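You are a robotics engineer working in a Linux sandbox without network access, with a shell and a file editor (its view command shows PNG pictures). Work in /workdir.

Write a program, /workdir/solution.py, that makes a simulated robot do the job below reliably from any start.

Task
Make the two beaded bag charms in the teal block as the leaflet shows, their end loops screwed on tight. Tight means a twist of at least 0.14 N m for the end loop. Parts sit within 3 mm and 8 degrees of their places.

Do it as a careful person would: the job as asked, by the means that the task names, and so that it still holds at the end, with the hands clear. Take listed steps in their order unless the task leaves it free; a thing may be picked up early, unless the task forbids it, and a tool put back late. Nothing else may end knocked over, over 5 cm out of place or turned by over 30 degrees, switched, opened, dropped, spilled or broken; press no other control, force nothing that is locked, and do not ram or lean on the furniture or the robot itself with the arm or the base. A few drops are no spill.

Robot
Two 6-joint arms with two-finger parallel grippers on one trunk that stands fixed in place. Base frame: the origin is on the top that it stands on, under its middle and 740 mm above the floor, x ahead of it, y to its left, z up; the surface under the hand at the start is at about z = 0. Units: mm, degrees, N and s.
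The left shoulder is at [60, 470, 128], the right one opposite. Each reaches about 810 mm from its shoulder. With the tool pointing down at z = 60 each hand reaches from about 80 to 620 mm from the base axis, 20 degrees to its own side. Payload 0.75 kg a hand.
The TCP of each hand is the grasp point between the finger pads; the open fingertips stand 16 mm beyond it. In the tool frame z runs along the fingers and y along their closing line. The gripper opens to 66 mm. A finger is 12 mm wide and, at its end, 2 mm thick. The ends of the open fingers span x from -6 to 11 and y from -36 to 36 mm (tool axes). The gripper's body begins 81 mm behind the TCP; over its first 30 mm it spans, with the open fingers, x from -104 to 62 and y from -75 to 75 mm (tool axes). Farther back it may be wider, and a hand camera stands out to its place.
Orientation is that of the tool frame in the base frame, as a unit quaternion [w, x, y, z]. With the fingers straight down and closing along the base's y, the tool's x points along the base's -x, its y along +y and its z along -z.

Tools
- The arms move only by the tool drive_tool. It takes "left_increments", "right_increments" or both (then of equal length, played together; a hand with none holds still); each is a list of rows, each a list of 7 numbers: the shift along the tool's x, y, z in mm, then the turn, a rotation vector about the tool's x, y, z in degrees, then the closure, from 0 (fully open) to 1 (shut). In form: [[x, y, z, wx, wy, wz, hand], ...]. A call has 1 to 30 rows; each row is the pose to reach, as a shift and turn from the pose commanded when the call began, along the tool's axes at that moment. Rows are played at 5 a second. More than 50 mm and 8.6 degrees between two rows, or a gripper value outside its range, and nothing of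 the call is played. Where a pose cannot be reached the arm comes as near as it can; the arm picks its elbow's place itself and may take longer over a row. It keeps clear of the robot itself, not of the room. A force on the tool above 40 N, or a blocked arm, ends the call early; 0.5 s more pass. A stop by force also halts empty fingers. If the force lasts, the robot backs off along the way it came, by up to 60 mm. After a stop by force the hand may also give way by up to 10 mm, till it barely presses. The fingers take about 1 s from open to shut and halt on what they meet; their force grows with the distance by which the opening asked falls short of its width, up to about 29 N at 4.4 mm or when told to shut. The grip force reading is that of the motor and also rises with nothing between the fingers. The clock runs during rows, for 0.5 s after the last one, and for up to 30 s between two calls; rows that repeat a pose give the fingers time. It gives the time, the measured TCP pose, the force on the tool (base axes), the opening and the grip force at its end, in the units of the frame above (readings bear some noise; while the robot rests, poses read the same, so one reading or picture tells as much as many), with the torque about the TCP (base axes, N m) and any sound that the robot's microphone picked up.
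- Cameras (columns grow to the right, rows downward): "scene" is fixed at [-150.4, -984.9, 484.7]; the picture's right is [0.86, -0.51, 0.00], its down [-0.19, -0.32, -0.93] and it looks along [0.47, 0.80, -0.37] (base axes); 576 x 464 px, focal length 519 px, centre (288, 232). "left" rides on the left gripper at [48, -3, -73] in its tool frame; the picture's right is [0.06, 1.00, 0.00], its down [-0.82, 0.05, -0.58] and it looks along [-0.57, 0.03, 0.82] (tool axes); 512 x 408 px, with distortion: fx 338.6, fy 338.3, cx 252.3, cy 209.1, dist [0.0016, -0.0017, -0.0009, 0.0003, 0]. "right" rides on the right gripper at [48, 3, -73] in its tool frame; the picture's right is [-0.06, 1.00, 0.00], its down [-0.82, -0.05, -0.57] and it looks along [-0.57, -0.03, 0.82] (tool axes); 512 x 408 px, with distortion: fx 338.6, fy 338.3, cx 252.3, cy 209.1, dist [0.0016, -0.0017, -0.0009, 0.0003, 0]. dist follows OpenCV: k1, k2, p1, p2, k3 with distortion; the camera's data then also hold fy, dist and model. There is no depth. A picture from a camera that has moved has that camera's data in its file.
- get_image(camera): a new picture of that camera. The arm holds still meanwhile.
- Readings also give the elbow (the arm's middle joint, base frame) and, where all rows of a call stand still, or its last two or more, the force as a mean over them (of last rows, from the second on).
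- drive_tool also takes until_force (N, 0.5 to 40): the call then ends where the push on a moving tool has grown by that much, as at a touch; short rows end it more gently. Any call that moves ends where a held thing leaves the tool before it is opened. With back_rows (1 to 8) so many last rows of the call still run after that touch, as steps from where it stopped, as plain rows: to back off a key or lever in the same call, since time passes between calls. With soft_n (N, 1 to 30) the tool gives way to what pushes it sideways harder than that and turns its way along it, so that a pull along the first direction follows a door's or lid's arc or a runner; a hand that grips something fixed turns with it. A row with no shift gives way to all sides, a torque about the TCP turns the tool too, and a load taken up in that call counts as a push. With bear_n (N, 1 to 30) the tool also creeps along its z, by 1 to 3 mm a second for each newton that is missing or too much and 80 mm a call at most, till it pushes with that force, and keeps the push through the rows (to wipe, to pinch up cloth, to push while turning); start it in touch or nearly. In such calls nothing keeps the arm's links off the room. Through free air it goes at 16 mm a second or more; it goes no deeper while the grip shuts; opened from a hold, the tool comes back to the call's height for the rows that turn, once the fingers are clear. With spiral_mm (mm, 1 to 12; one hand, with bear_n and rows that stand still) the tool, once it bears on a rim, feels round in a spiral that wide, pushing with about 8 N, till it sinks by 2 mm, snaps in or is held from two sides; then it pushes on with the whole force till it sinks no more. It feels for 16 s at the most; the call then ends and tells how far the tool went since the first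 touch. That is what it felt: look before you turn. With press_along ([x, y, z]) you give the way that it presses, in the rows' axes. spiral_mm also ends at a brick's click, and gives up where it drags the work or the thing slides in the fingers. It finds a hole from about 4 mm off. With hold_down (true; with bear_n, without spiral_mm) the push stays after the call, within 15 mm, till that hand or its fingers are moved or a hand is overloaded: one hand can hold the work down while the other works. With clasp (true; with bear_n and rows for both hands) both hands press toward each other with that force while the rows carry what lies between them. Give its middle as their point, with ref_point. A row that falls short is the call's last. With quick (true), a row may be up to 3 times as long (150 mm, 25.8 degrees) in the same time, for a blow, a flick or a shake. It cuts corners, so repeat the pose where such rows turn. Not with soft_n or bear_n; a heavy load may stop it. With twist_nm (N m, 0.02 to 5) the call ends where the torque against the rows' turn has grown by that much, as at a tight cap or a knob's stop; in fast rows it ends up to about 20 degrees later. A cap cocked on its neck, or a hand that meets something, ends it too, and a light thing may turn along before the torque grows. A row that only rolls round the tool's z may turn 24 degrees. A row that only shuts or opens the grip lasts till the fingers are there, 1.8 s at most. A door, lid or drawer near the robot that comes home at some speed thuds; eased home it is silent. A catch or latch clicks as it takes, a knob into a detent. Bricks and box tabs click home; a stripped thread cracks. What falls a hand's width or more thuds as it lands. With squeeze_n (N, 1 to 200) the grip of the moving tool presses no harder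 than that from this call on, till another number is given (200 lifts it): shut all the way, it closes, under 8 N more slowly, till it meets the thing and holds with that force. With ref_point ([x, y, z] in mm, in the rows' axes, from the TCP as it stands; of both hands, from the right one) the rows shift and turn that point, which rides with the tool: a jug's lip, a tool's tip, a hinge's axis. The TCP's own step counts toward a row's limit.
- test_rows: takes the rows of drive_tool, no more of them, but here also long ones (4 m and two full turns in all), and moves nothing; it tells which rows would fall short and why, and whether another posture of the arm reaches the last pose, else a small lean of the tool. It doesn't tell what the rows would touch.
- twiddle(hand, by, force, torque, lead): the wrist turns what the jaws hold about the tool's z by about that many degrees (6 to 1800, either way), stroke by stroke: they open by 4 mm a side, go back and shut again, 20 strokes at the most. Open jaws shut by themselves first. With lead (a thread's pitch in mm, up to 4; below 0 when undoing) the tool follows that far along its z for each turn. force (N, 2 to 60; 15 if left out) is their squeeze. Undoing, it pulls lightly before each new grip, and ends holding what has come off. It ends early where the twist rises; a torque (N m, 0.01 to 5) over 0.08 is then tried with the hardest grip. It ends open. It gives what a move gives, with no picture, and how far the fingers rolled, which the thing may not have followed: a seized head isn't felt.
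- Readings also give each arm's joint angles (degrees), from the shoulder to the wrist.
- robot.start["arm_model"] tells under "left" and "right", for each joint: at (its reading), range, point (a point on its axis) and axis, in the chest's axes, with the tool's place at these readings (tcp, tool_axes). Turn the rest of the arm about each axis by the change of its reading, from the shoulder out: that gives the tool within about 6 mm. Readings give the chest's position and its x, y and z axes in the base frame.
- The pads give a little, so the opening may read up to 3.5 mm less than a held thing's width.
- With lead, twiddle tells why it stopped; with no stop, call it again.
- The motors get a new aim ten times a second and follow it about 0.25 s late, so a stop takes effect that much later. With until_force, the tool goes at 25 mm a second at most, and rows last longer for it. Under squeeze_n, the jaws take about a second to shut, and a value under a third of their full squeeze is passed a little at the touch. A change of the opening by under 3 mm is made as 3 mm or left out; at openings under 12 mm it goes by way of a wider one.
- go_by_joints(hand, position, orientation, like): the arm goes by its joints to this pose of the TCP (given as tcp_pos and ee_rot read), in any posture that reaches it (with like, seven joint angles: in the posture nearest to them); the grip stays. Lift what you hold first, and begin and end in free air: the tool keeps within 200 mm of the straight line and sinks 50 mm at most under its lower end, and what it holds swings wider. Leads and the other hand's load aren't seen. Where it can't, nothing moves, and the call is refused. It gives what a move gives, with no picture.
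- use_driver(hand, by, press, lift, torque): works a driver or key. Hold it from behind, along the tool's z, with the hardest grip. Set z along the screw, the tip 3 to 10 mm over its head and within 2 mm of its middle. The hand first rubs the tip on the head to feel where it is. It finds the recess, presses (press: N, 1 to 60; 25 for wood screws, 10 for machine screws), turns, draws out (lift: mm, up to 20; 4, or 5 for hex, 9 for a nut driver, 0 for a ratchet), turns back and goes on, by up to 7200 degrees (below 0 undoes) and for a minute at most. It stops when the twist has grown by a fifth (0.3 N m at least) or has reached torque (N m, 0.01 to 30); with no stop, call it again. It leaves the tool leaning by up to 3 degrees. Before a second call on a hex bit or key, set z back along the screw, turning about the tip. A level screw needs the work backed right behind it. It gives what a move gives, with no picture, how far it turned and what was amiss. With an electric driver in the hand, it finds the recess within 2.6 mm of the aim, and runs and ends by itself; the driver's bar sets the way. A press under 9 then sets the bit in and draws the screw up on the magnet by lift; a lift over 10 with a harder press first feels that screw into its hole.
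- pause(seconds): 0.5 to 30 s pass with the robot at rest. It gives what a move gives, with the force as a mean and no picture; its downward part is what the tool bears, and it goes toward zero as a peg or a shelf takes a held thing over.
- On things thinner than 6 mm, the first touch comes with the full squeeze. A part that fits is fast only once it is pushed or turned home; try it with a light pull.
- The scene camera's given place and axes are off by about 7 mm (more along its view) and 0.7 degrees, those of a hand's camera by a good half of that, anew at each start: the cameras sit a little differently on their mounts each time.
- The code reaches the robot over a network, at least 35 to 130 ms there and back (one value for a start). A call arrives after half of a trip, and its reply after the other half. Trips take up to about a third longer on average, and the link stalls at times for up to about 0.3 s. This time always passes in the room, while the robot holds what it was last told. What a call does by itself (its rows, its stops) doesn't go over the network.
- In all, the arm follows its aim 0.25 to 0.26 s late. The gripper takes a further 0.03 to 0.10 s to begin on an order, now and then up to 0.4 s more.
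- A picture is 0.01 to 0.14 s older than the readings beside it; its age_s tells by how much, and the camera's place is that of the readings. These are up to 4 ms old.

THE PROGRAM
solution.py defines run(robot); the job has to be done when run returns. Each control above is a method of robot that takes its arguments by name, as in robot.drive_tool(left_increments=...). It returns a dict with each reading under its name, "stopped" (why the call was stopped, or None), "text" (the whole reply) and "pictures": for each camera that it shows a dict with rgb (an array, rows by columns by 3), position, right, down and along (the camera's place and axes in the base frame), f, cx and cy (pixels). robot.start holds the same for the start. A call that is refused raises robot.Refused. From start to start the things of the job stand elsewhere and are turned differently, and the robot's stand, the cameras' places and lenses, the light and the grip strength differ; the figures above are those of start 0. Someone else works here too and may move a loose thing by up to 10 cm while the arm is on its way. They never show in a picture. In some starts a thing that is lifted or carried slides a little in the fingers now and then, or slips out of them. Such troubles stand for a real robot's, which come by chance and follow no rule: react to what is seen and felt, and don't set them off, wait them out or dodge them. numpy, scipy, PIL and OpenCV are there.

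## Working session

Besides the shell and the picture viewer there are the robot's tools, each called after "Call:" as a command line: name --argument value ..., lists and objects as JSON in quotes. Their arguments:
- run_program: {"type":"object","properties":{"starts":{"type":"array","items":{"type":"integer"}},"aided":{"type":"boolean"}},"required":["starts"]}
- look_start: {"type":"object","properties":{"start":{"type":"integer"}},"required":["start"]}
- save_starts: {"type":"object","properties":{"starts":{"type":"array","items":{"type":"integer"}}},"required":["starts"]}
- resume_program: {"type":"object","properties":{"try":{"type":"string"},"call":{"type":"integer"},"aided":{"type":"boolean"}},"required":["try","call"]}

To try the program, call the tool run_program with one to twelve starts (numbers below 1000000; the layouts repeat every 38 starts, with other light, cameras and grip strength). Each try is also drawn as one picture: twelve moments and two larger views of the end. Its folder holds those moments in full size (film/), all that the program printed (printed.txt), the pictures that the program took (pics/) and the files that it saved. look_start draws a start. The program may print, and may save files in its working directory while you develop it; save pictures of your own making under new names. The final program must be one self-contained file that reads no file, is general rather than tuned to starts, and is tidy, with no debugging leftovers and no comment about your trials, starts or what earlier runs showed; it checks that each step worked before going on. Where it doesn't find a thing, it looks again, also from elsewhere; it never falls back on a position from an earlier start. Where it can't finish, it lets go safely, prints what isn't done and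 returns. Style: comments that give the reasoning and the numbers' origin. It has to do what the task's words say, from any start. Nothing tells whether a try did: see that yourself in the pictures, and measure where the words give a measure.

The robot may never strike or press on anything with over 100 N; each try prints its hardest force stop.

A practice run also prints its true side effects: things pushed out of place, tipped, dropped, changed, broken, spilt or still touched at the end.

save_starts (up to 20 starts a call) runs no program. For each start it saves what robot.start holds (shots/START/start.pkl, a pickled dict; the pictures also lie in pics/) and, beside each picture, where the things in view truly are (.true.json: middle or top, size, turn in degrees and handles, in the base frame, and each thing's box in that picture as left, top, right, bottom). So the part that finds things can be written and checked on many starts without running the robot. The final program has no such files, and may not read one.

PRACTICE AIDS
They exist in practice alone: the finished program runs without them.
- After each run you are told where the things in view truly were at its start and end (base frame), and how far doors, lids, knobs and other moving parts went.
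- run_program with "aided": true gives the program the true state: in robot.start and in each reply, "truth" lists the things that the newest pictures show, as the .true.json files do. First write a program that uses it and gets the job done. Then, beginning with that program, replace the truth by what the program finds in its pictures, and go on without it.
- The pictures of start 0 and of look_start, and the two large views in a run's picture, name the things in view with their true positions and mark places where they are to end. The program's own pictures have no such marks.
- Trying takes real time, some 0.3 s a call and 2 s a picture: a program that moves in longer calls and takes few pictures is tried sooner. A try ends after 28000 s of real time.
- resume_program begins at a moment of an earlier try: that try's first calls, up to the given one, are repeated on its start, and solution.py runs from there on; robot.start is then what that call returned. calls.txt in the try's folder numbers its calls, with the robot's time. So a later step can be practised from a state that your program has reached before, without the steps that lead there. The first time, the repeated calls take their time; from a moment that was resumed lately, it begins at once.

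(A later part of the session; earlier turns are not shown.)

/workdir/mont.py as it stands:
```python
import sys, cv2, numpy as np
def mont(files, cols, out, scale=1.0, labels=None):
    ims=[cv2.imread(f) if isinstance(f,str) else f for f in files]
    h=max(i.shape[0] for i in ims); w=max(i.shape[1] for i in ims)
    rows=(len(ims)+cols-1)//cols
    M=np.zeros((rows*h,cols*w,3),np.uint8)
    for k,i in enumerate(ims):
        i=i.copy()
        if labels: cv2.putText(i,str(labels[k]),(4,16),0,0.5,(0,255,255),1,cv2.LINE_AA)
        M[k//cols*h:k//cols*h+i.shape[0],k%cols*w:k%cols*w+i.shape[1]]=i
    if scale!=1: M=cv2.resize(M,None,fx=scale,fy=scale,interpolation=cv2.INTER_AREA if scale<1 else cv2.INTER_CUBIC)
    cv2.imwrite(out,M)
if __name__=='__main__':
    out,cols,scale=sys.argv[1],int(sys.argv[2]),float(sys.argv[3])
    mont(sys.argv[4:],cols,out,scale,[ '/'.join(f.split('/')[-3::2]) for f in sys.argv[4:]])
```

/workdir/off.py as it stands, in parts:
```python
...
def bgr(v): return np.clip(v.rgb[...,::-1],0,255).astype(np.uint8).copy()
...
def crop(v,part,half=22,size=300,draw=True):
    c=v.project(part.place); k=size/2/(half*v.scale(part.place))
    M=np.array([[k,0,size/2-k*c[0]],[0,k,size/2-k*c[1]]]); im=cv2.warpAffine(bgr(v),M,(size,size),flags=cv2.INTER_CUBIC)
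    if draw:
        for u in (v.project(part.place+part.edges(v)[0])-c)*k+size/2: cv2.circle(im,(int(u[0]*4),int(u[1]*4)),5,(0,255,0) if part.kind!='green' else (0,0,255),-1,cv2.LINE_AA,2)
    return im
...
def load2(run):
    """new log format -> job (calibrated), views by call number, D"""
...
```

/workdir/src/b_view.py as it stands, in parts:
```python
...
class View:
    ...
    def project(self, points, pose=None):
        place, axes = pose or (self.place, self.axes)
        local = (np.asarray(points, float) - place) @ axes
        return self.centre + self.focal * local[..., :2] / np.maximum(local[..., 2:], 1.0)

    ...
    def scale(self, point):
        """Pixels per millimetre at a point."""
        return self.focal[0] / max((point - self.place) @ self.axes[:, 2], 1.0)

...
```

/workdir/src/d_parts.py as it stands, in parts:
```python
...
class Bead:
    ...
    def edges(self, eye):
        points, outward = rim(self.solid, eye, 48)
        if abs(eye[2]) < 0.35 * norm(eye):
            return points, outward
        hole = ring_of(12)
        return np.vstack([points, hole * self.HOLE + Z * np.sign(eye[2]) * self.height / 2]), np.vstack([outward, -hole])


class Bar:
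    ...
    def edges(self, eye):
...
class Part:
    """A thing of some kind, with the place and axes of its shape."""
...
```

Call:
run_program --starts '[0,2]' --aided true

```text
start 0: the program ran to its end; ended at 814 s after 496 calls; force stops 0; side effects: none; picture: runs/017_start0/film.png
truly, at the start (base frame, mm): charm bar middle [219.0, 107.0, 49.0], turned -88.0 degrees; round bead middle [173.0, -36.0, 9.0], turned -100.0 degrees; long bead middle [278.0, 166.0, 10.0], turned -123.0 degrees; flat bead middle [361.0, -310.0, 5.0], turned -46.0 degrees; faceted bead middle [369.0, -97.0, 8.0], turned -19.0 degrees; charm bar middle [392.0, -177.0, 49.0], turned -47.0 degrees; faceted bead middle [277.0, -346.0, 8.0], turned 76.0 degrees; flat bead middle [164.0, 125.0, 5.0], turned -96.0 degrees; round bead middle [223.0, 203.0, 9.0], turned -134.0 degrees; long bead middle [85.0, -139.0, 10.0], turned -104.0 degrees; end loop middle [340.0, -186.0, 8.0], turned -139.0 degrees; end loop middle [242.0, -265.0, 8.0], turned -22.0 degrees; leaflet middle [543.0, -41.0, 133.0], turned -95.0 degrees; bead pattern card middle [490.0, -496.0, 133.0], turned -66.0 degrees; round stone middle [270.0, 505.0, 8.0], turned -90.0 degrees
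truly, at the end (base frame, mm): charm bar middle [260.0, -48.0, 63.0], turned 0.0 degrees; round bead middle [260.0, -49.0, 43.0], turned -117.0 degrees; flat bead middle [259.0, -132.0, 80.0], turned 90.0 degrees; flat bead middle [260.0, -132.0, 53.0], turned 1.0 degrees; faceted bead middle [260.0, -48.0, 98.0], turned 0.0 degrees; charm bar middle [260.0, -132.0, 63.0], turned -90.0 degrees; faceted bead middle [259.0, -132.0, 42.0], turned 106.0 degrees; round bead middle [260.0, -132.0, 67.0], turned -86.0 degrees; flat bead middle [259.0, -48.0, 57.0], turned -105.0 degrees; long bead middle [259.0, -133.0, 95.0], turned -126.0 degrees; end loop middle [352.0, 10.0, 8.0], turned -122.0 degrees; end loop middle [242.0, -265.0, 8.0], turned -22.0 degrees; leaflet middle [543.0, -41.0, 133.0], turned -95.0 degrees; round stone middle [270.0, 505.0, 8.0], turned -90.0 degrees; oval stone middle [205.0, 510.0, 8.0], turned -65.0 degrees
FAILED GiveUp('the loop could not be put in its place')
troubles: ['75 130 TROUBLE the bar did not enter its socket', '97 161 TROUBLE the bar did not enter its socket', '121 193 TROUBLE the bar did not enter its socket', '145 224 TROUBLE the bar did not enter its socket', '484 626 TROUBLE no way to move the loop', '486 658 TROUBLE no way to move the loop', '488 690 TROUBLE no way to move the loop', '490 722 TROUBLE no way to move the loop', '492 755 TROUBLE no way to move the loop', '494 786 TROUBLE no way to move the loop']

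start 2: the program ran to its end; ended at 167 s after 104 calls; force stops 0; side effects: none; picture: runs/017_start2/film.png
truly, at the start (base frame, mm): charm bar middle [380.0, 0.0, 49.0], turned -91.0 degrees; round bead middle [177.0, -35.0, 9.0], turned 167.0 degrees; flat bead middle [420.0, -83.0, 5.0], turned 148.0 degrees; long bead middle [438.0, 106.0, 10.0], turned 86.0 degrees; flat bead middle [215.0, -194.0, 5.0], turned 137.0 degrees; faceted bead middle [375.0, 131.0, 8.0], turned -124.0 degrees; charm bar middle [409.0, -148.0, 49.0], turned -119.0 degrees; faceted bead middle [208.0, -244.0, 8.0], turned -40.0 degrees; flat bead middle [439.0, 189.0, 5.0], turned -99.0 degrees; round bead middle [78.0, 91.0, 9.0], turned 174.0 degrees; flat bead middle [438.0, -36.0, 5.0], turned -82.0 degrees; long bead middle [227.0, -105.0, 10.0], turned 76.0 degrees; end loop middle [371.0, 210.0, 8.0], turned 119.0 degrees; end loop middle [157.0, -219.0, 8.0], turned 177.0 degrees; leaflet middle [600.0, 9.0, 133.0], turned -93.0 degrees; bead pattern card middle [577.0, -367.0, 133.0], turned -96.0 degrees
truly, at the end (base frame, mm): charm bar middle [310.0, 2.0, 63.0], turned 0.0 degrees; round bead middle [177.0, -35.0, 9.0], turned 167.0 degrees; flat bead middle [420.0, -83.0, 5.0], turned 148.0 degrees; long bead middle [438.0, 106.0, 10.0], turned 86.0 degrees; flat bead middle [215.0, -194.0, 5.0], turned 137.0 degrees; charm bar middle [409.0, -148.0, 49.0], turned -119.0 degrees; faceted bead middle [208.0, -244.0, 8.0], turned -40.0 degrees; flat bead middle [439.0, 189.0, 5.0], turned -99.0 degrees; round bead middle [78.0, 91.0, 9.0], turned 174.0 degrees; flat bead middle [438.0, -36.0, 5.0], turned -82.0 degrees; long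 bead middle [227.0, -105.0, 10.0], turned 76.0 degrees; end loop middle [157.0, -219.0, 8.0], turned 177.0 degrees; leaflet middle [600.0, 9.0, 133.0], turned -93.0 degrees; bead pattern card middle [577.0, -367.0, 133.0], turned -96.0 degrees; handbag mirror middle [177.0, -765.0, 37.0], turned -90.0 degrees
FAILED Refused('row 1 steps farther than a row can; nothing moved')
troubles: ['78 134 TROUBLE the bar did not enter its socket']
```

```bash
cd /workdir && tail -n +18 runs/017_start0/notes.txt | cut -c1-170 | head -190
```

```text
45 77 == PUT bar left
45 77 fetch bar left left [223.3 105.4   9. ] 0 0 5.5 [368.1   2.   25.5]
47 92 again bar [223.2 105.2   9. ] [-0.2 -0.2 -0. ] 0 75 0.92 0.11
50 95 down bar [ 0.9  0.3 -0.3]
51 96 gripped 19.1 29.6
55 100 held bar [ 5.  0. 16.] [-0.1 -0.1 -0.8] [-0.  -0.  -0.4] 0.79
57 102 set down [-0.2  0.3  0.4]
59 105 fetch bar left right [363.7  -0.5   9.1] 34 0 6.0 None
62 114 again bar [364.5   1.2   9. ] [ 0.8  1.7 -0.1] 0 65 0.89 0.17
65 118 down bar [-0.1  0.4 -2.4]
66 119 gripped 19.1 28.8
70 122 held bar [ 2.9  0.  13. ] [ 0.1  0.1 -1.2] [ 0.  -0.2 -0.5] 0.95
70 122 mouth [-0.   0.8 -0.3] [-0.5  0.5 -0.1]
72 125 corner [ 0.8  0.7 -2.5]
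73 127 swept [ 0.2 -0.1 -3.8]
75 130 seated [0.7 0.6 6.3]
75 130 TROUBLE the bar did not enter its socket
78 136 held bar [ 3.   0.1 11.8] [-0.2 -0.1  0.3] [ 0.  -0.8  0.5] 0.95
80 139 set down [-0.1  0.2  0.4]
82 142 fetch bar left right [364.9   0.2   9.2] 417 0 4.9 None
84 146 again bar [364.8  -0.4   9. ] [-0.1 -0.5 -0.2] 0 64 0.83 0.18
87 149 down bar [0.3 0.2 1.1]
88 151 gripped 19.1 28.5
92 154 held bar [ 2.1  0.  12.2] [-0.7  0.1 -0.6] [-0.2  4.7 -0. ] 0.98
92 154 mouth [ 0.5 -0.3 -0.2] [-0.1 -0.3  0. ]
94 156 corner [ 0.   1.4 -3.7]
95 158 swept [-0.6  0.6 -4.5]
97 161 seated [0.2 1.  7. ]
97 161 TROUBLE the bar did not enter its socket
100 165 held bar [ 1.5  0.1 11.6] [ 0.1  0.  -0.2] [-0.  -6.1 -0.2] 0.95
102 167 set down [-0.5 -0.1  0.5]
104 171 fetch bar left right [364.5  -0.1  10.1] 417 0 4.9 None
108 177 again bar [363.9   0.    9. ] [-0.5  0.1 -1.2] 0 60 0.8 0.19
111 181 down bar [ 0.2 -0.2 -1.4]
112 182 gripped 19.1 29.1
116 185 held bar [ 2.3  0.  13.9] [-0.6  0.1 -1.1] [-0.3  4.7 -0.1] 0.83
116 185 mouth [ 0.5  0.1 -0.3] [ 0.2 -0.4 -0. ]
118 188 corner [-0.3  0.7 -2. ]
119 190 swept [-0.6 -0.2 -3.2]
121 193 seated [ 0.1 -0.1  5.8]
121 193 TROUBLE the bar did not enter its socket
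124 197 held bar [ 1.7  0.1 12.7] [-0.  0. -0.] [ 0.  -6.2  0.1] 0.96
126 199 set down [-0.5 -0.5  0.7]
128 203 fetch bar left right [364.5  -0.5  10.1] 417 0 4.9 None
132 209 again bar [363.1  -0.4   9. ] [-1.3  0.1 -1.2] 0 67 0.79 0.17
135 212 down bar [-0.4 -1.  -1.3]
136 214 gripped 19.1 28.7
140 216 held bar [ 2.   0.  13.2] [-1.   0.  -0.7] [0.1 4.  0.6] 0.9
140 216 mouth [ 0.8 -0.2 -0.2] [-0.2 -0.4  0. ]
142 219 corner [-0.2 -0.9 -0.9]
143 221 swept [-0.8  0.3 -4.1]
145 224 seated [-0.1  0.4  5.7]
145 224 TROUBLE the bar did not enter its socket
148 228 held bar [ 1.   0.  12.5] [0.  0.1 0.1] [-0.1 -5.5 -0.5] 0.95
150 230 set down [ 0.7 -0.7  0.2]
152 234 fetch bar left right [365.7  -0.7  10. ] 417 0 4.9 None
156 239 again bar [365.1  -0.9   9. ] [-0.6 -0.2 -1. ] 0 62 0.84 0.17
159 242 down bar [-0.2  1.   0.6]
160 244 gripped 19.1 29.3
164 247 held bar [ 4.2  0.  16.8] [-0.4  0.1 -1.4] [0.  0.1 0. ] 0.96
164 247 mouth [ 0.5 -0.3 -0.4] [-0.3 -0.4 -0.2]
166 250 corner [ 0.8  1.  -1.9]
167 251 swept [-0.4  0.4 -2.4]
169 254 seated [-0.2  0.6  2.7]
172 257 placed bar [ 0. -0.  0.] 71 0.19
172 257 == PUT bar right
172 257 fetch bar right right [ 394.3 -178.2    9. ] 130 0 12.6 None
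174 259 again bar [ 394.8 -179.5    8.9] [ 0.5 -1.3 -0.1] 0 80 0.96 0.21
177 263 down bar [0.5 0.4 1.5]
178 264 gripped 19.1 29.1
182 267 held bar [ 3.7  0.  17.4] [-0.1  0.1 -1.4] [-0.3 -0.  -0.2] 0.96
182 267 mouth [ 0.4  0.1 -0.2] [ 0.1 -0.1 -0.1]
184 270 corner [-1.1  1.6 -1.2]
185 272 swept [-0.5 -0.  -3.2]
187 275 seated [ 0.1 -0.4  1.9]
190 279 placed bar [-0.1 -0.8  0. ] 79 0.19
190 279 == PUT red left
190 279 fetch red left right [176.3 -36.9   9. ] 150 0 5.4 None
194 284 again red [177.7 -36.6   9. ] [ 1.4  0.4 -0. ] 0 55 0.92 0.1
197 287 down red [-0.5 -0.3 -0.8]
198 288 gripped 19.7 28.5
203 292 held red [ 3.8  0.  10.5] [-0.9  0.1  1.3] [0.2 1.3 0. ] 0.95
203 292 rod [ 2.8 -0.3  0. ] 0.88
206 295 over [ 0.1 -0.6  2.3] [-0.2 -0.1  1.9]
207 296 entry (0, 0) [ 0.9  1.8 -1.7]
210 298 held red [ 2.8  0.1 11.8] [-0.1  0.   0.2] [ 0.1 -0.1  0.3] 0.93
210 298 rod [ 2.5 -0.4  0. ] 0.88
214 302 over [-0.5 -0.2  1.9] [ 0.  -0.2  2. ]
215 304 entry (1.3, 0) [-0.2  0.  -6.3]
216 306 bottom [-0.4  0.3  0.4]
219 309 placed red [ 0.5 -0.6  0. ] 38 0.13
219 309 == PUT green right
219 309 fetch green right right [ 277.6 -347.3    7.5] 30 0 4.7 None
222 314 again green [ 278.  -347.     7.5] [ 0.4  0.3 -0. ] 0 57 0.98 0.12
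225 317 down green [0.1 0.  0.2]
226 319 gripped 20.9 29.0
230 323 held green [ 3.4  0.  11.2] [0.2 0.1 0.7] [0.  2.8 1. ] 0.84
230 323 rod [ 0.9 -0.  -0. ] 0.94
235 327 over [-0.1  0.9  2.1] [-0.3 -0.1  2. ]
236 329 entry (0, 0) [ 0.1  0.2 -6.4]
237 331 bottom [0.9 0.9 0.6]
240 335 placed green [ 0.7 -0.4  0. ] 23 0.09
240 335 == PUT gold left
240 335 fetch gold left right [ 179.4 -279.2    4.5] 45 0 4.6 None
242 337 again gold [ 178.9 -278.3    4.5] [-0.5  0.9 -0. ] 0 55 1.0 0.03
245 340 down gold [ 0.5 -1.2 -0.2]
246 342 gripped 18.8 28.8
251 347 held gold [ 3.1  0.  12. ] [-1.   0.2  1.2] [-0.   2.2  0. ] 0.93
251 347 rod [-0.1 -0.3  0. ] 0.94
258 353 over [ 0.2 -0.4  1.1] [-0.4  0.   0.7]
259 354 entry (0, 0) [-0.2  0.1 -9.1]
260 356 bottom [-0.2  0.6 -0.1]
263 360 placed gold [-0.6 -0.5  0. ] 37 0.04
263 360 == PUT black right
263 360 fetch black right right [ 361.5 -311.8    4.5] 0 0 4.8 None
266 364 again black [ 362.1 -312.     4.5] [ 0.6 -0.2 -0. ] 0 50 0.98 0.1
269 367 down black [-0.3 -0.2  0. ]
270 368 gripped 19.1 29.3
274 372 held black [ 4.3  0.  12.2] [-2.   0.1  3.7] [-0.4 -1.3  0.3] 0.89
274 372 rod [ 0.3  0.2 -0. ] 0.94
279 376 over [-0.3  0.3  1.3] [-0.  -0.1  2. ]
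280 378 entry (0, 0) [ 0.3  0.5 -7. ]
281 379 bottom [ 0.3  0.6 -1. ]
284 382 placed black [0.6 0.5 0. ] 30 0.09
284 382 == PUT white left
284 382 fetch white left left [283.  164.6  10. ] 300 0 5.6 [368.1   2.   21.5]
287 390 again white [282.6 163.9  10. ] [-0.4 -0.7  0. ] 0 50 0.97 0.09
290 393 down white [0.7 0.2 0.7]
291 395 gripped 14.8 29.2
295 399 held white [ 4.3  0.  11.9] [ 0.  -0.1 -0.5] [0.4 1.3 0.2] 0.87
297 402 set down [ 0.2 -0.5  0.6]
299 404 fetch white left right [364.7  -0.9  10.2] 423 0 5.8 None
302 414 again white [365.7   1.   10. ] [ 1.   1.9 -0.1] 0 50 0.98 0.07
305 417 down white [ 0.8 -0.8 -2.9]
306 419 gripped 15.1 29.0
311 423 held white [4.  0.  8.2] [ 0.2 -0.1 -0.7] [ 0.5  1.8 -0.3] 0.79
311 423 rod [ 0.8 -0.3  0. ] 0.81
315 427 over [0.5 1.6 0.6] [0.2 0.2 0.8]
316 428 entry (0, 0) [ 0.   0.5 -7.8]
317 430 bottom [0.4 0.8 1.5]
320 433 placed white [ 0.8 -0.3  0. ] 35 0.08
320 433 == PUT blue right
320 433 fetch blue right left [228.5 201.    9. ] 300 0 5.6 [143.6 -74.5  20.5]
323 442 again blue [228.3 201.    9. ] [-0.2 -0.  -0. ] 0 58 1.0 0.1
326 445 down blue [ 0.7 -0.1  0.2]
327 446 gripped 20.3 28.9
331 451 held blue [3.2 0.  9.9] [-1.7 -0.   3.8] [ 0.4  3.2 -0. ] 0.87
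333 452 set down [ 0.9 -0.3 -2.3]
335 455 fetch blue right right [141.3 -75.2   9.4] 83 0 5.7 None
340 467 again blue [140.6 -73.8   9. ] [-0.7  1.4 -0.4] 0 55 1.0 0.11
343 470 down blue [-0.4 -1.1 -0.9]
344 472 gripped 20.6 29.1
349 476 held blue [ 2.3  0.  10.5] [-1.3  0.1  1.9] [-0.5  2.3  0.2] 0.91
349 476 rod [0.5 0.3 0. ] 0.94
356 482 over [-0.8 -0.5  2.1] [ 0.4 -0.9  2.3]
357 483 entry (0, 0) [ 0.2  0.5 -7. ]
358 485 bottom [ 0.6  0.6 -0.6]
361 488 placed blue [0. 0. 0.] 35 0.05
361 488 == PUT black left
361 488 fetch black left right [168.6 123.8   4.5] 75 15 5.2 [364.9   0.1  18.8]
364 493 again black [169.4 124.9   4.4] [ 0.7  1.1 -0.1] 0 51 0.77 0.11
367 496 down black [ 0.3  1.6 -0.4]
368 498 gripped 18.3 28.3
374 504 held black [ 8.6  0.  12.6] [-0.5  0.2  1.9] [ 0.   0.4 -0.6] 0.94
376 507 set down [-0.5  0.5 -1.3]
378 510 fetch black left right [368.5  -2.1   4.6] 72 0 5.0 None
380 513 again black [369.4  -3.    4.5] [ 0.8 -0.9 -0.1] 0 53 0.97 0.11
383 516 down black [-0.2 -0.4 -0.3]
384 518 gripped 19.1 28.9
389 522 held black [ 2.7  0.  12.2] [-0.9  0.2  1.4] [-0.1  1.7  0.5] 0.95
389 522 rod [2.9 0.  0. ] 0.71
393 526 over [0.4 0.3 2.5] [0.1 0.  3.6]
394 528 entry (0, 0) [ 1.2  2.  -2.1]
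398 530 held black [ 1.8  0.2 13.6] [-0.2  0.   0.3] [-0.1 -0.1  0.5] 0.95
398 530 rod [ 2.6 -0.2  0. ] 0.71
405 536 over [0.4 0.2 3.3] [1.  1.4 3.6]
406 538 entry (1.3, 0) [ 0.6  1.  -5.4]
407 539 bottom [ 0.3  0.1 -0.3]
410 542 placed black [0.  0.8 0. ] 30 0.11
410 542 == PUT gold right
410 542 fetch gold right right [  96.4 -314.5    4.5] 75 0 4.8 None
412 546 again gold [  97.2 -314.4    4.5] [ 0.8  0.1 -0. ] 0 49 0.88 0.03
415 549 down gold [-0.5 -0.2  0.6]
416 550 gripped 18.6 28.5
420 554 held gold [ 3.4  0.  12.6] [-1.3  0.2  1.6] [0.1 0.8 0. ] 0.86
420 554 rod [ 0.8  0.3 -0. ] 1.0
422 557 over [ 0.1 -0.1  1.3] [ 0.1 -0.1  1.3]
423 558 entry (0, 0) [ 0.2  0.2 -6.7]
424 560 bottom [ 0.1  0.7 -0.4]
427 563 placed gold [0. 0. 0.] 43 0.02
```

```bash
cd /workdir && tail -n +18 runs/017_start2/notes.txt | cut -c1-170
```

```text
45 82 == PUT bar left
45 82 fetch bar left left [383.2   0.4   9. ] 0 30 17.6 [211.9  73.8  22.1]
47 97 again bar [384.    0.2   9. ] [ 0.8 -0.1  0. ] 0 90 0.75 0.26
50 100 down bar [-0.5 -0.5  0.6]
51 102 gripped 18.9 33.0
57 107 held bar [ 4.2  0.  13.5] [-0.1 -0.  -2.3] [-0.1  2.7 -0.2] 0.93
59 110 set down [-0.5 -1.5  1.2]
61 113 fetch bar left left [214.4  73.4   9.5] 291 0 5.2 None
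65 119 again bar [213.9  73.4   8.9] [-0.5  0.1 -0.5] 0 64 0.76 0.14
68 122 down bar [ 0.1  0.4 -0.3]
69 124 gripped 18.9 32.9
73 127 held bar [ 3.2  0.  16. ] [-0.3 -0.  -2.1] [-0.1  3.7  0.1] 0.8
73 127 mouth [-0.  -0.1 -0.2] [-0.3 -0.3 -0.1]
75 129 corner [ 1.2  1.5 -4.7]
76 131 swept [-1.1 -0.7 -4.7]
78 134 seated [0.7 0.2 4.8]
78 134 TROUBLE the bar did not enter its socket
81 139 held bar [ 3. -0. 14.] [ 0.4 -0.   0.1] [-0.1 -4.4 -0.4] 0.96
83 141 set down [1.1 0.7 1.3]
85 145 fetch bar left left [216.1  75.6   9.8] 292 0 4.9 None
89 150 again bar [216.6  75.8   8.9] [ 0.5  0.2 -0.8] 0 66 0.77 0.14
92 154 down bar [-1.3 -0.6  0.3]
93 155 gripped 18.9 33.2
97 158 held bar [ 3.5  0.  16.2] [-0.4  0.  -0.8] [-0.3 -0.3 -0.1] 0.94
97 158 mouth [ 0.1  0.5 -0.3] [-0.2 -0.3 -0. ]
99 160 corner [ 1.1  0.2 -5.1]
100 162 swept [-1.  -1.  -3.8]
102 165 seated [ 0.4 -0.4  3. ]
103 167 Traceback (most recent call last):
  File "solution.py", line 1659, in run
    try: job.make_charms(); print('done',CALLS[0])
         ~~~~~~~~~~~~~~~^^
  File "solution.py", line 1604, in make_charms
    self.put(kind, name)
    ~~~~~~~~^^^^^^^^^^^^
  File "solution.py", line 1643, in _put2
    STATES[CALLS[0]]=state(self); note('== PUT',kind,name); _put(self,kind,name)
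                                                            ~~~~^^^^^^^^^^^^^^^^
  File "solution.py", line 1592, in put
    {"bar": self.seat, "loop": self.screw}.get(kind, self.thread)(arm, name)
    ~~~~~~~~~~~~~~~~~~~~~~~~~~~~~~~~~~~~~~~~~~~~~~~~~~~~~~~~~~~~~^^^^^^^^^^^
  File "solution.py", line 1479, in seat
    self.let_go(arm, name, Part("bar", self.socket(name, SOCKET_FLOOR + 9), square))
    ~~~~~~~~~~~^^^^^^^^^^^^^^^^^^^^^^^^^^^^^^^^^^^^^^^^^^^^^^^^^^^^^^^^^^^^^^^^^^^^^
  File "solution.py", line 1487, in let_go
    arm.line(at_height(p, 160), R, hold=2)
    ~~~~~~~~^^^^^^^^^^^^^^^^^^^^^^^^^^^^^^
  File "solution.py", line 465, in line
    self.follow([self.solve(start + t * (p - start), turn(t * swing) @ axes)
    ~~~~~~~~~~~^^^^^^^^^^^^^^^^^^^^^^^^^^^^^^^^^^^^^^^^^^^^^^^^^^^^^^^^^^^^^
                 for t in np.arange(1, rows + 1) / rows], **options)
                 ^^^^^^^^^^^^^^^^^^^^^^^^^^^^^^^^^^^^^^^^^^^^^^^^^^^
  File "solution.py", line 447, in follow
    self.play(commands, **options)
    ~~~~~~~~~^^^^^^^^^^^^^^^^^^^^^
  File "solution.py", line 422, in play
    reply = self.link.call("drive_tool", **{f"{self.side}_increments": rows}, **options)
  File "solution.py", line 1617, in _logged
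    r=_call(self,name,**a); CALLS[0]+=1
  File "solution.py", line 348, in call
    reply = getattr(self.robot, name)(**arguments)
           ~~~~~~~~~~~~^^
Refused: row 1 steps farther than a row can; nothing moved
```

View /workdir/runs/017_start0/film.png

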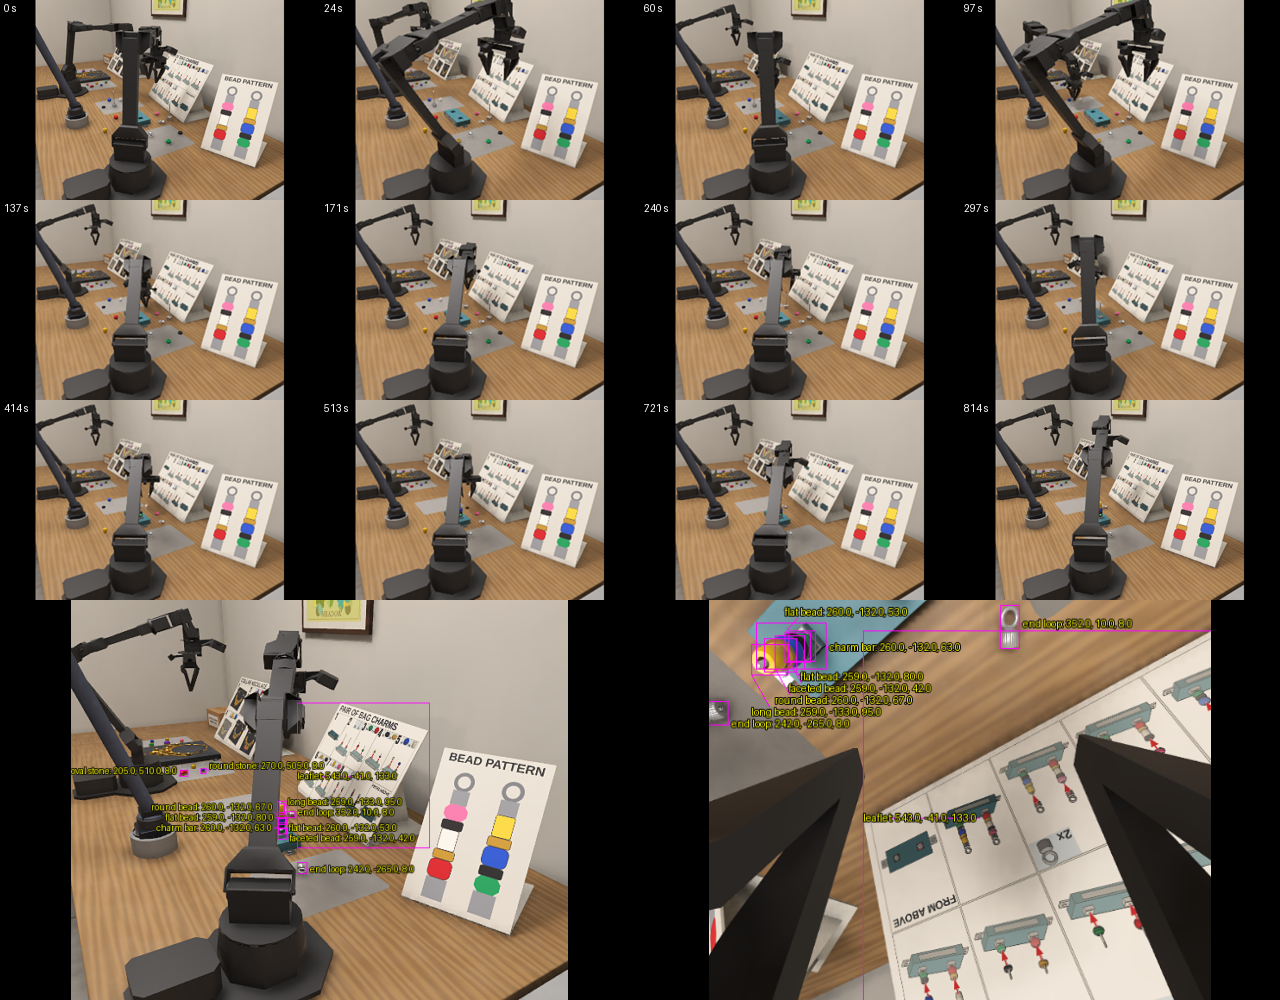

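```bash
cd /workdir && tail -n +208 runs/017_start0/notes.txt | cut -c1-170 | head -50; cat > k.py <<'E'
from off import *
run,tag=sys.argv[1:3]; kinds=sys.argv[3].split(',') if len(sys.argv)>3 and sys.argv[3]!='all' else None
half=float(sys.argv[4]) if len(sys.argv)>4 else 20; size=int(sys.argv[5]) if len(sys.argv)>5 else 300
ims=[];L=[]
for r in run.split(','):
  job,V,D=load2(r)
  for t,c,kind,p,A in D['kept']:
    if t in tag.split(',') and (not kinds or kind in kinds):
        part=Part(kind,p,A); v=V[c]
        if kind=='rod':
            cc=v.project(p+Z*86); k=size/2/(half*v.scale(p+Z*86)); M=np.array([[k,0,size/2-k*cc[0]],[0,k,size/2-k*cc[1]]]); im=cv2.warpAffine(bgr(v),M,(size,size),flags=cv2.INTER_CUBIC)
            for u in (v.project(part.place+part.edges(v)[0])-cc)*k+size/2: cv2.circle(im,(int(u[0]*4),int(u[1]*4)),5,(0,255,0),-1,cv2.LINE_AA,2)
        else: im=crop(v,part,half,size)
        ims.append(im); L.append(f'{c} {t} {kind}')
mont(ims,max(1,1500//size),'tmp/k.png',labels=L); print(len(ims))
E
python3 k.py 017_start0 held red,green,gold,black,white,blue,pink,yellow 17 300
```

```text
427 563 == PUT pink left
427 563 fetch pink left right [372.  -99.4   7.5] 45 0 4.3 None
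430 566 again pink [372.7 -98.8   7.5] [ 0.7  0.6 -0. ] 0 55 0.97 0.06
433 569 down pink [-0.1 -0.9 -0.5]
434 570 gripped 20.0 29.1
439 574 held pink [3.  0.  9.3] [ 0.7  0.  -0.3] [-0.2  2.9  0.2] 0.74
439 574 rod [ 0.5  0.1 -0. ] 1.0
444 579 over [0.1 0.4 1.9] [0.2 0.2 1.9]
445 580 entry (0, 0) [ 0.  -0.3 -5.3]
446 581 bottom [0.  0.4 0.9]
449 584 placed pink [0.4 0.7 0. ] 43 0.08
449 584 == PUT yellow right
449 584 fetch yellow right right [  87.9 -139.3   10. ] 90 0 4.6 None
452 588 again yellow [  88.3 -139.1   10. ] [ 0.3  0.1 -0. ] 0 45 0.93 0.14
455 591 down yellow [-0.4 -0.8 -0.2]
456 592 gripped 14.8 28.9
460 596 held yellow [ 2.8  0.  10.5] [-0.7  0.   0. ] [-0.2  0.7  0.7] 0.95
460 596 rod [0.9 0.  0. ] 0.88
464 600 over [ 0.8 -0.6  1.9] [-0.3  0.   1.9]
465 601 entry (0, 0) [ 0.4 -0.2 -6.3]
466 602 bottom [-0.   0.3  0.9]
469 606 placed yellow [-0.5  1.   0. ] 39 0.07
469 606 == PUT loop left
469 606 fetch loop left right [ 350.1 -195.4    8. ] 312 0 6.0 [368.1  -2.   21. ]
472 612 again loop [ 349.8 -194.8    8. ] [-0.3  0.6 -0. ] 92 66 0.71 0.08
475 615 down loop [-0.3 -0.2 -0.9]
476 616 gripped 15.1 29.0
480 620 held loop [ 3.6  0.  12. ] [-1.4  0.1  1.6] [ 0.1 -2.   1.4] 0.57
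482 622 set down [-0.3 -0.  -0.9]
484 626 TROUBLE no way to move the loop
486 658 TROUBLE no way to move the loop
488 690 TROUBLE no way to move the loop
490 722 TROUBLE no way to move the loop
492 755 TROUBLE no way to move the loop
494 786 TROUBLE no way to move the loop
496 814 Traceback (most recent call last):
  File "solution.py", line 1659, in run
    try: job.make_charms(); print('done',CALLS[0])
         ~~~~~~~~~~~~~~~^^
  File "solution.py", line 1604, in make_charms
    self.put(kind, name)
    ~~~~~~~~^^^^^^^^^^^^
  File "solution.py", line 1643, in _put2
    STATES[CALLS[0]]=state(self); note('== PUT',kind,name); _put(self,kind,name)
                                                            ~~~~^^^^^^^^^^^^^^^^
  File "solution.py", line 1597, in put
    raise GiveUp(f"the {kind} could not be put in its place")
<run_path>.GiveUp: the loop could not be put in its place

15
```

View /workdir/tmp/k.png

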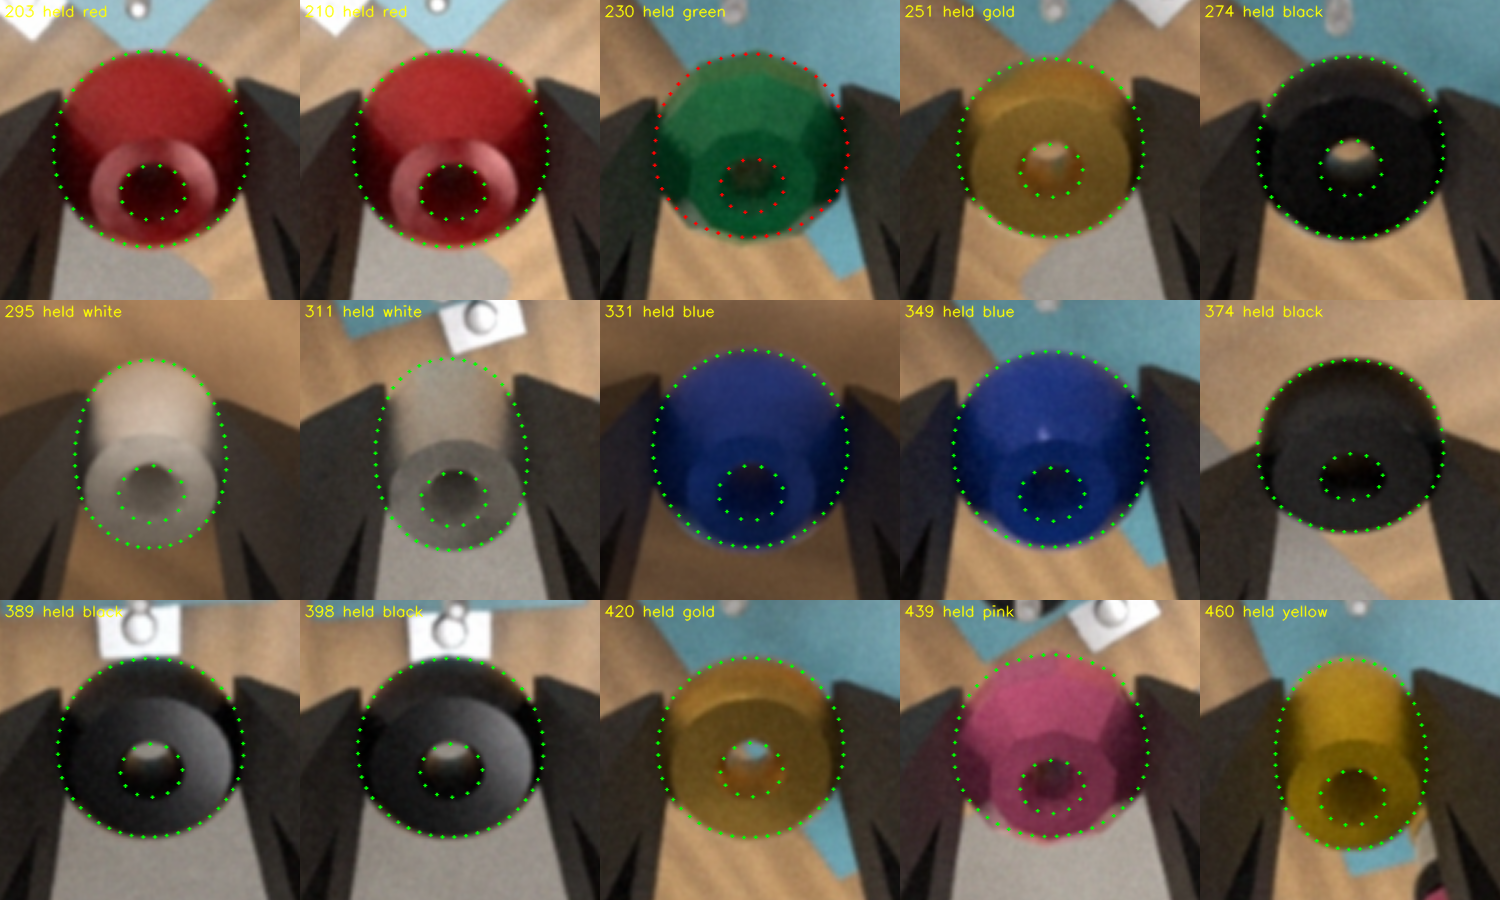

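```bash
cd /workdir && python3 k.py 017_start0 rod all 12 300 && cp tmp/k.png tmp/k1.png && python3 k.py 017_start0,017_start2 held,placed bar 24 375
```

```text
12
17
```

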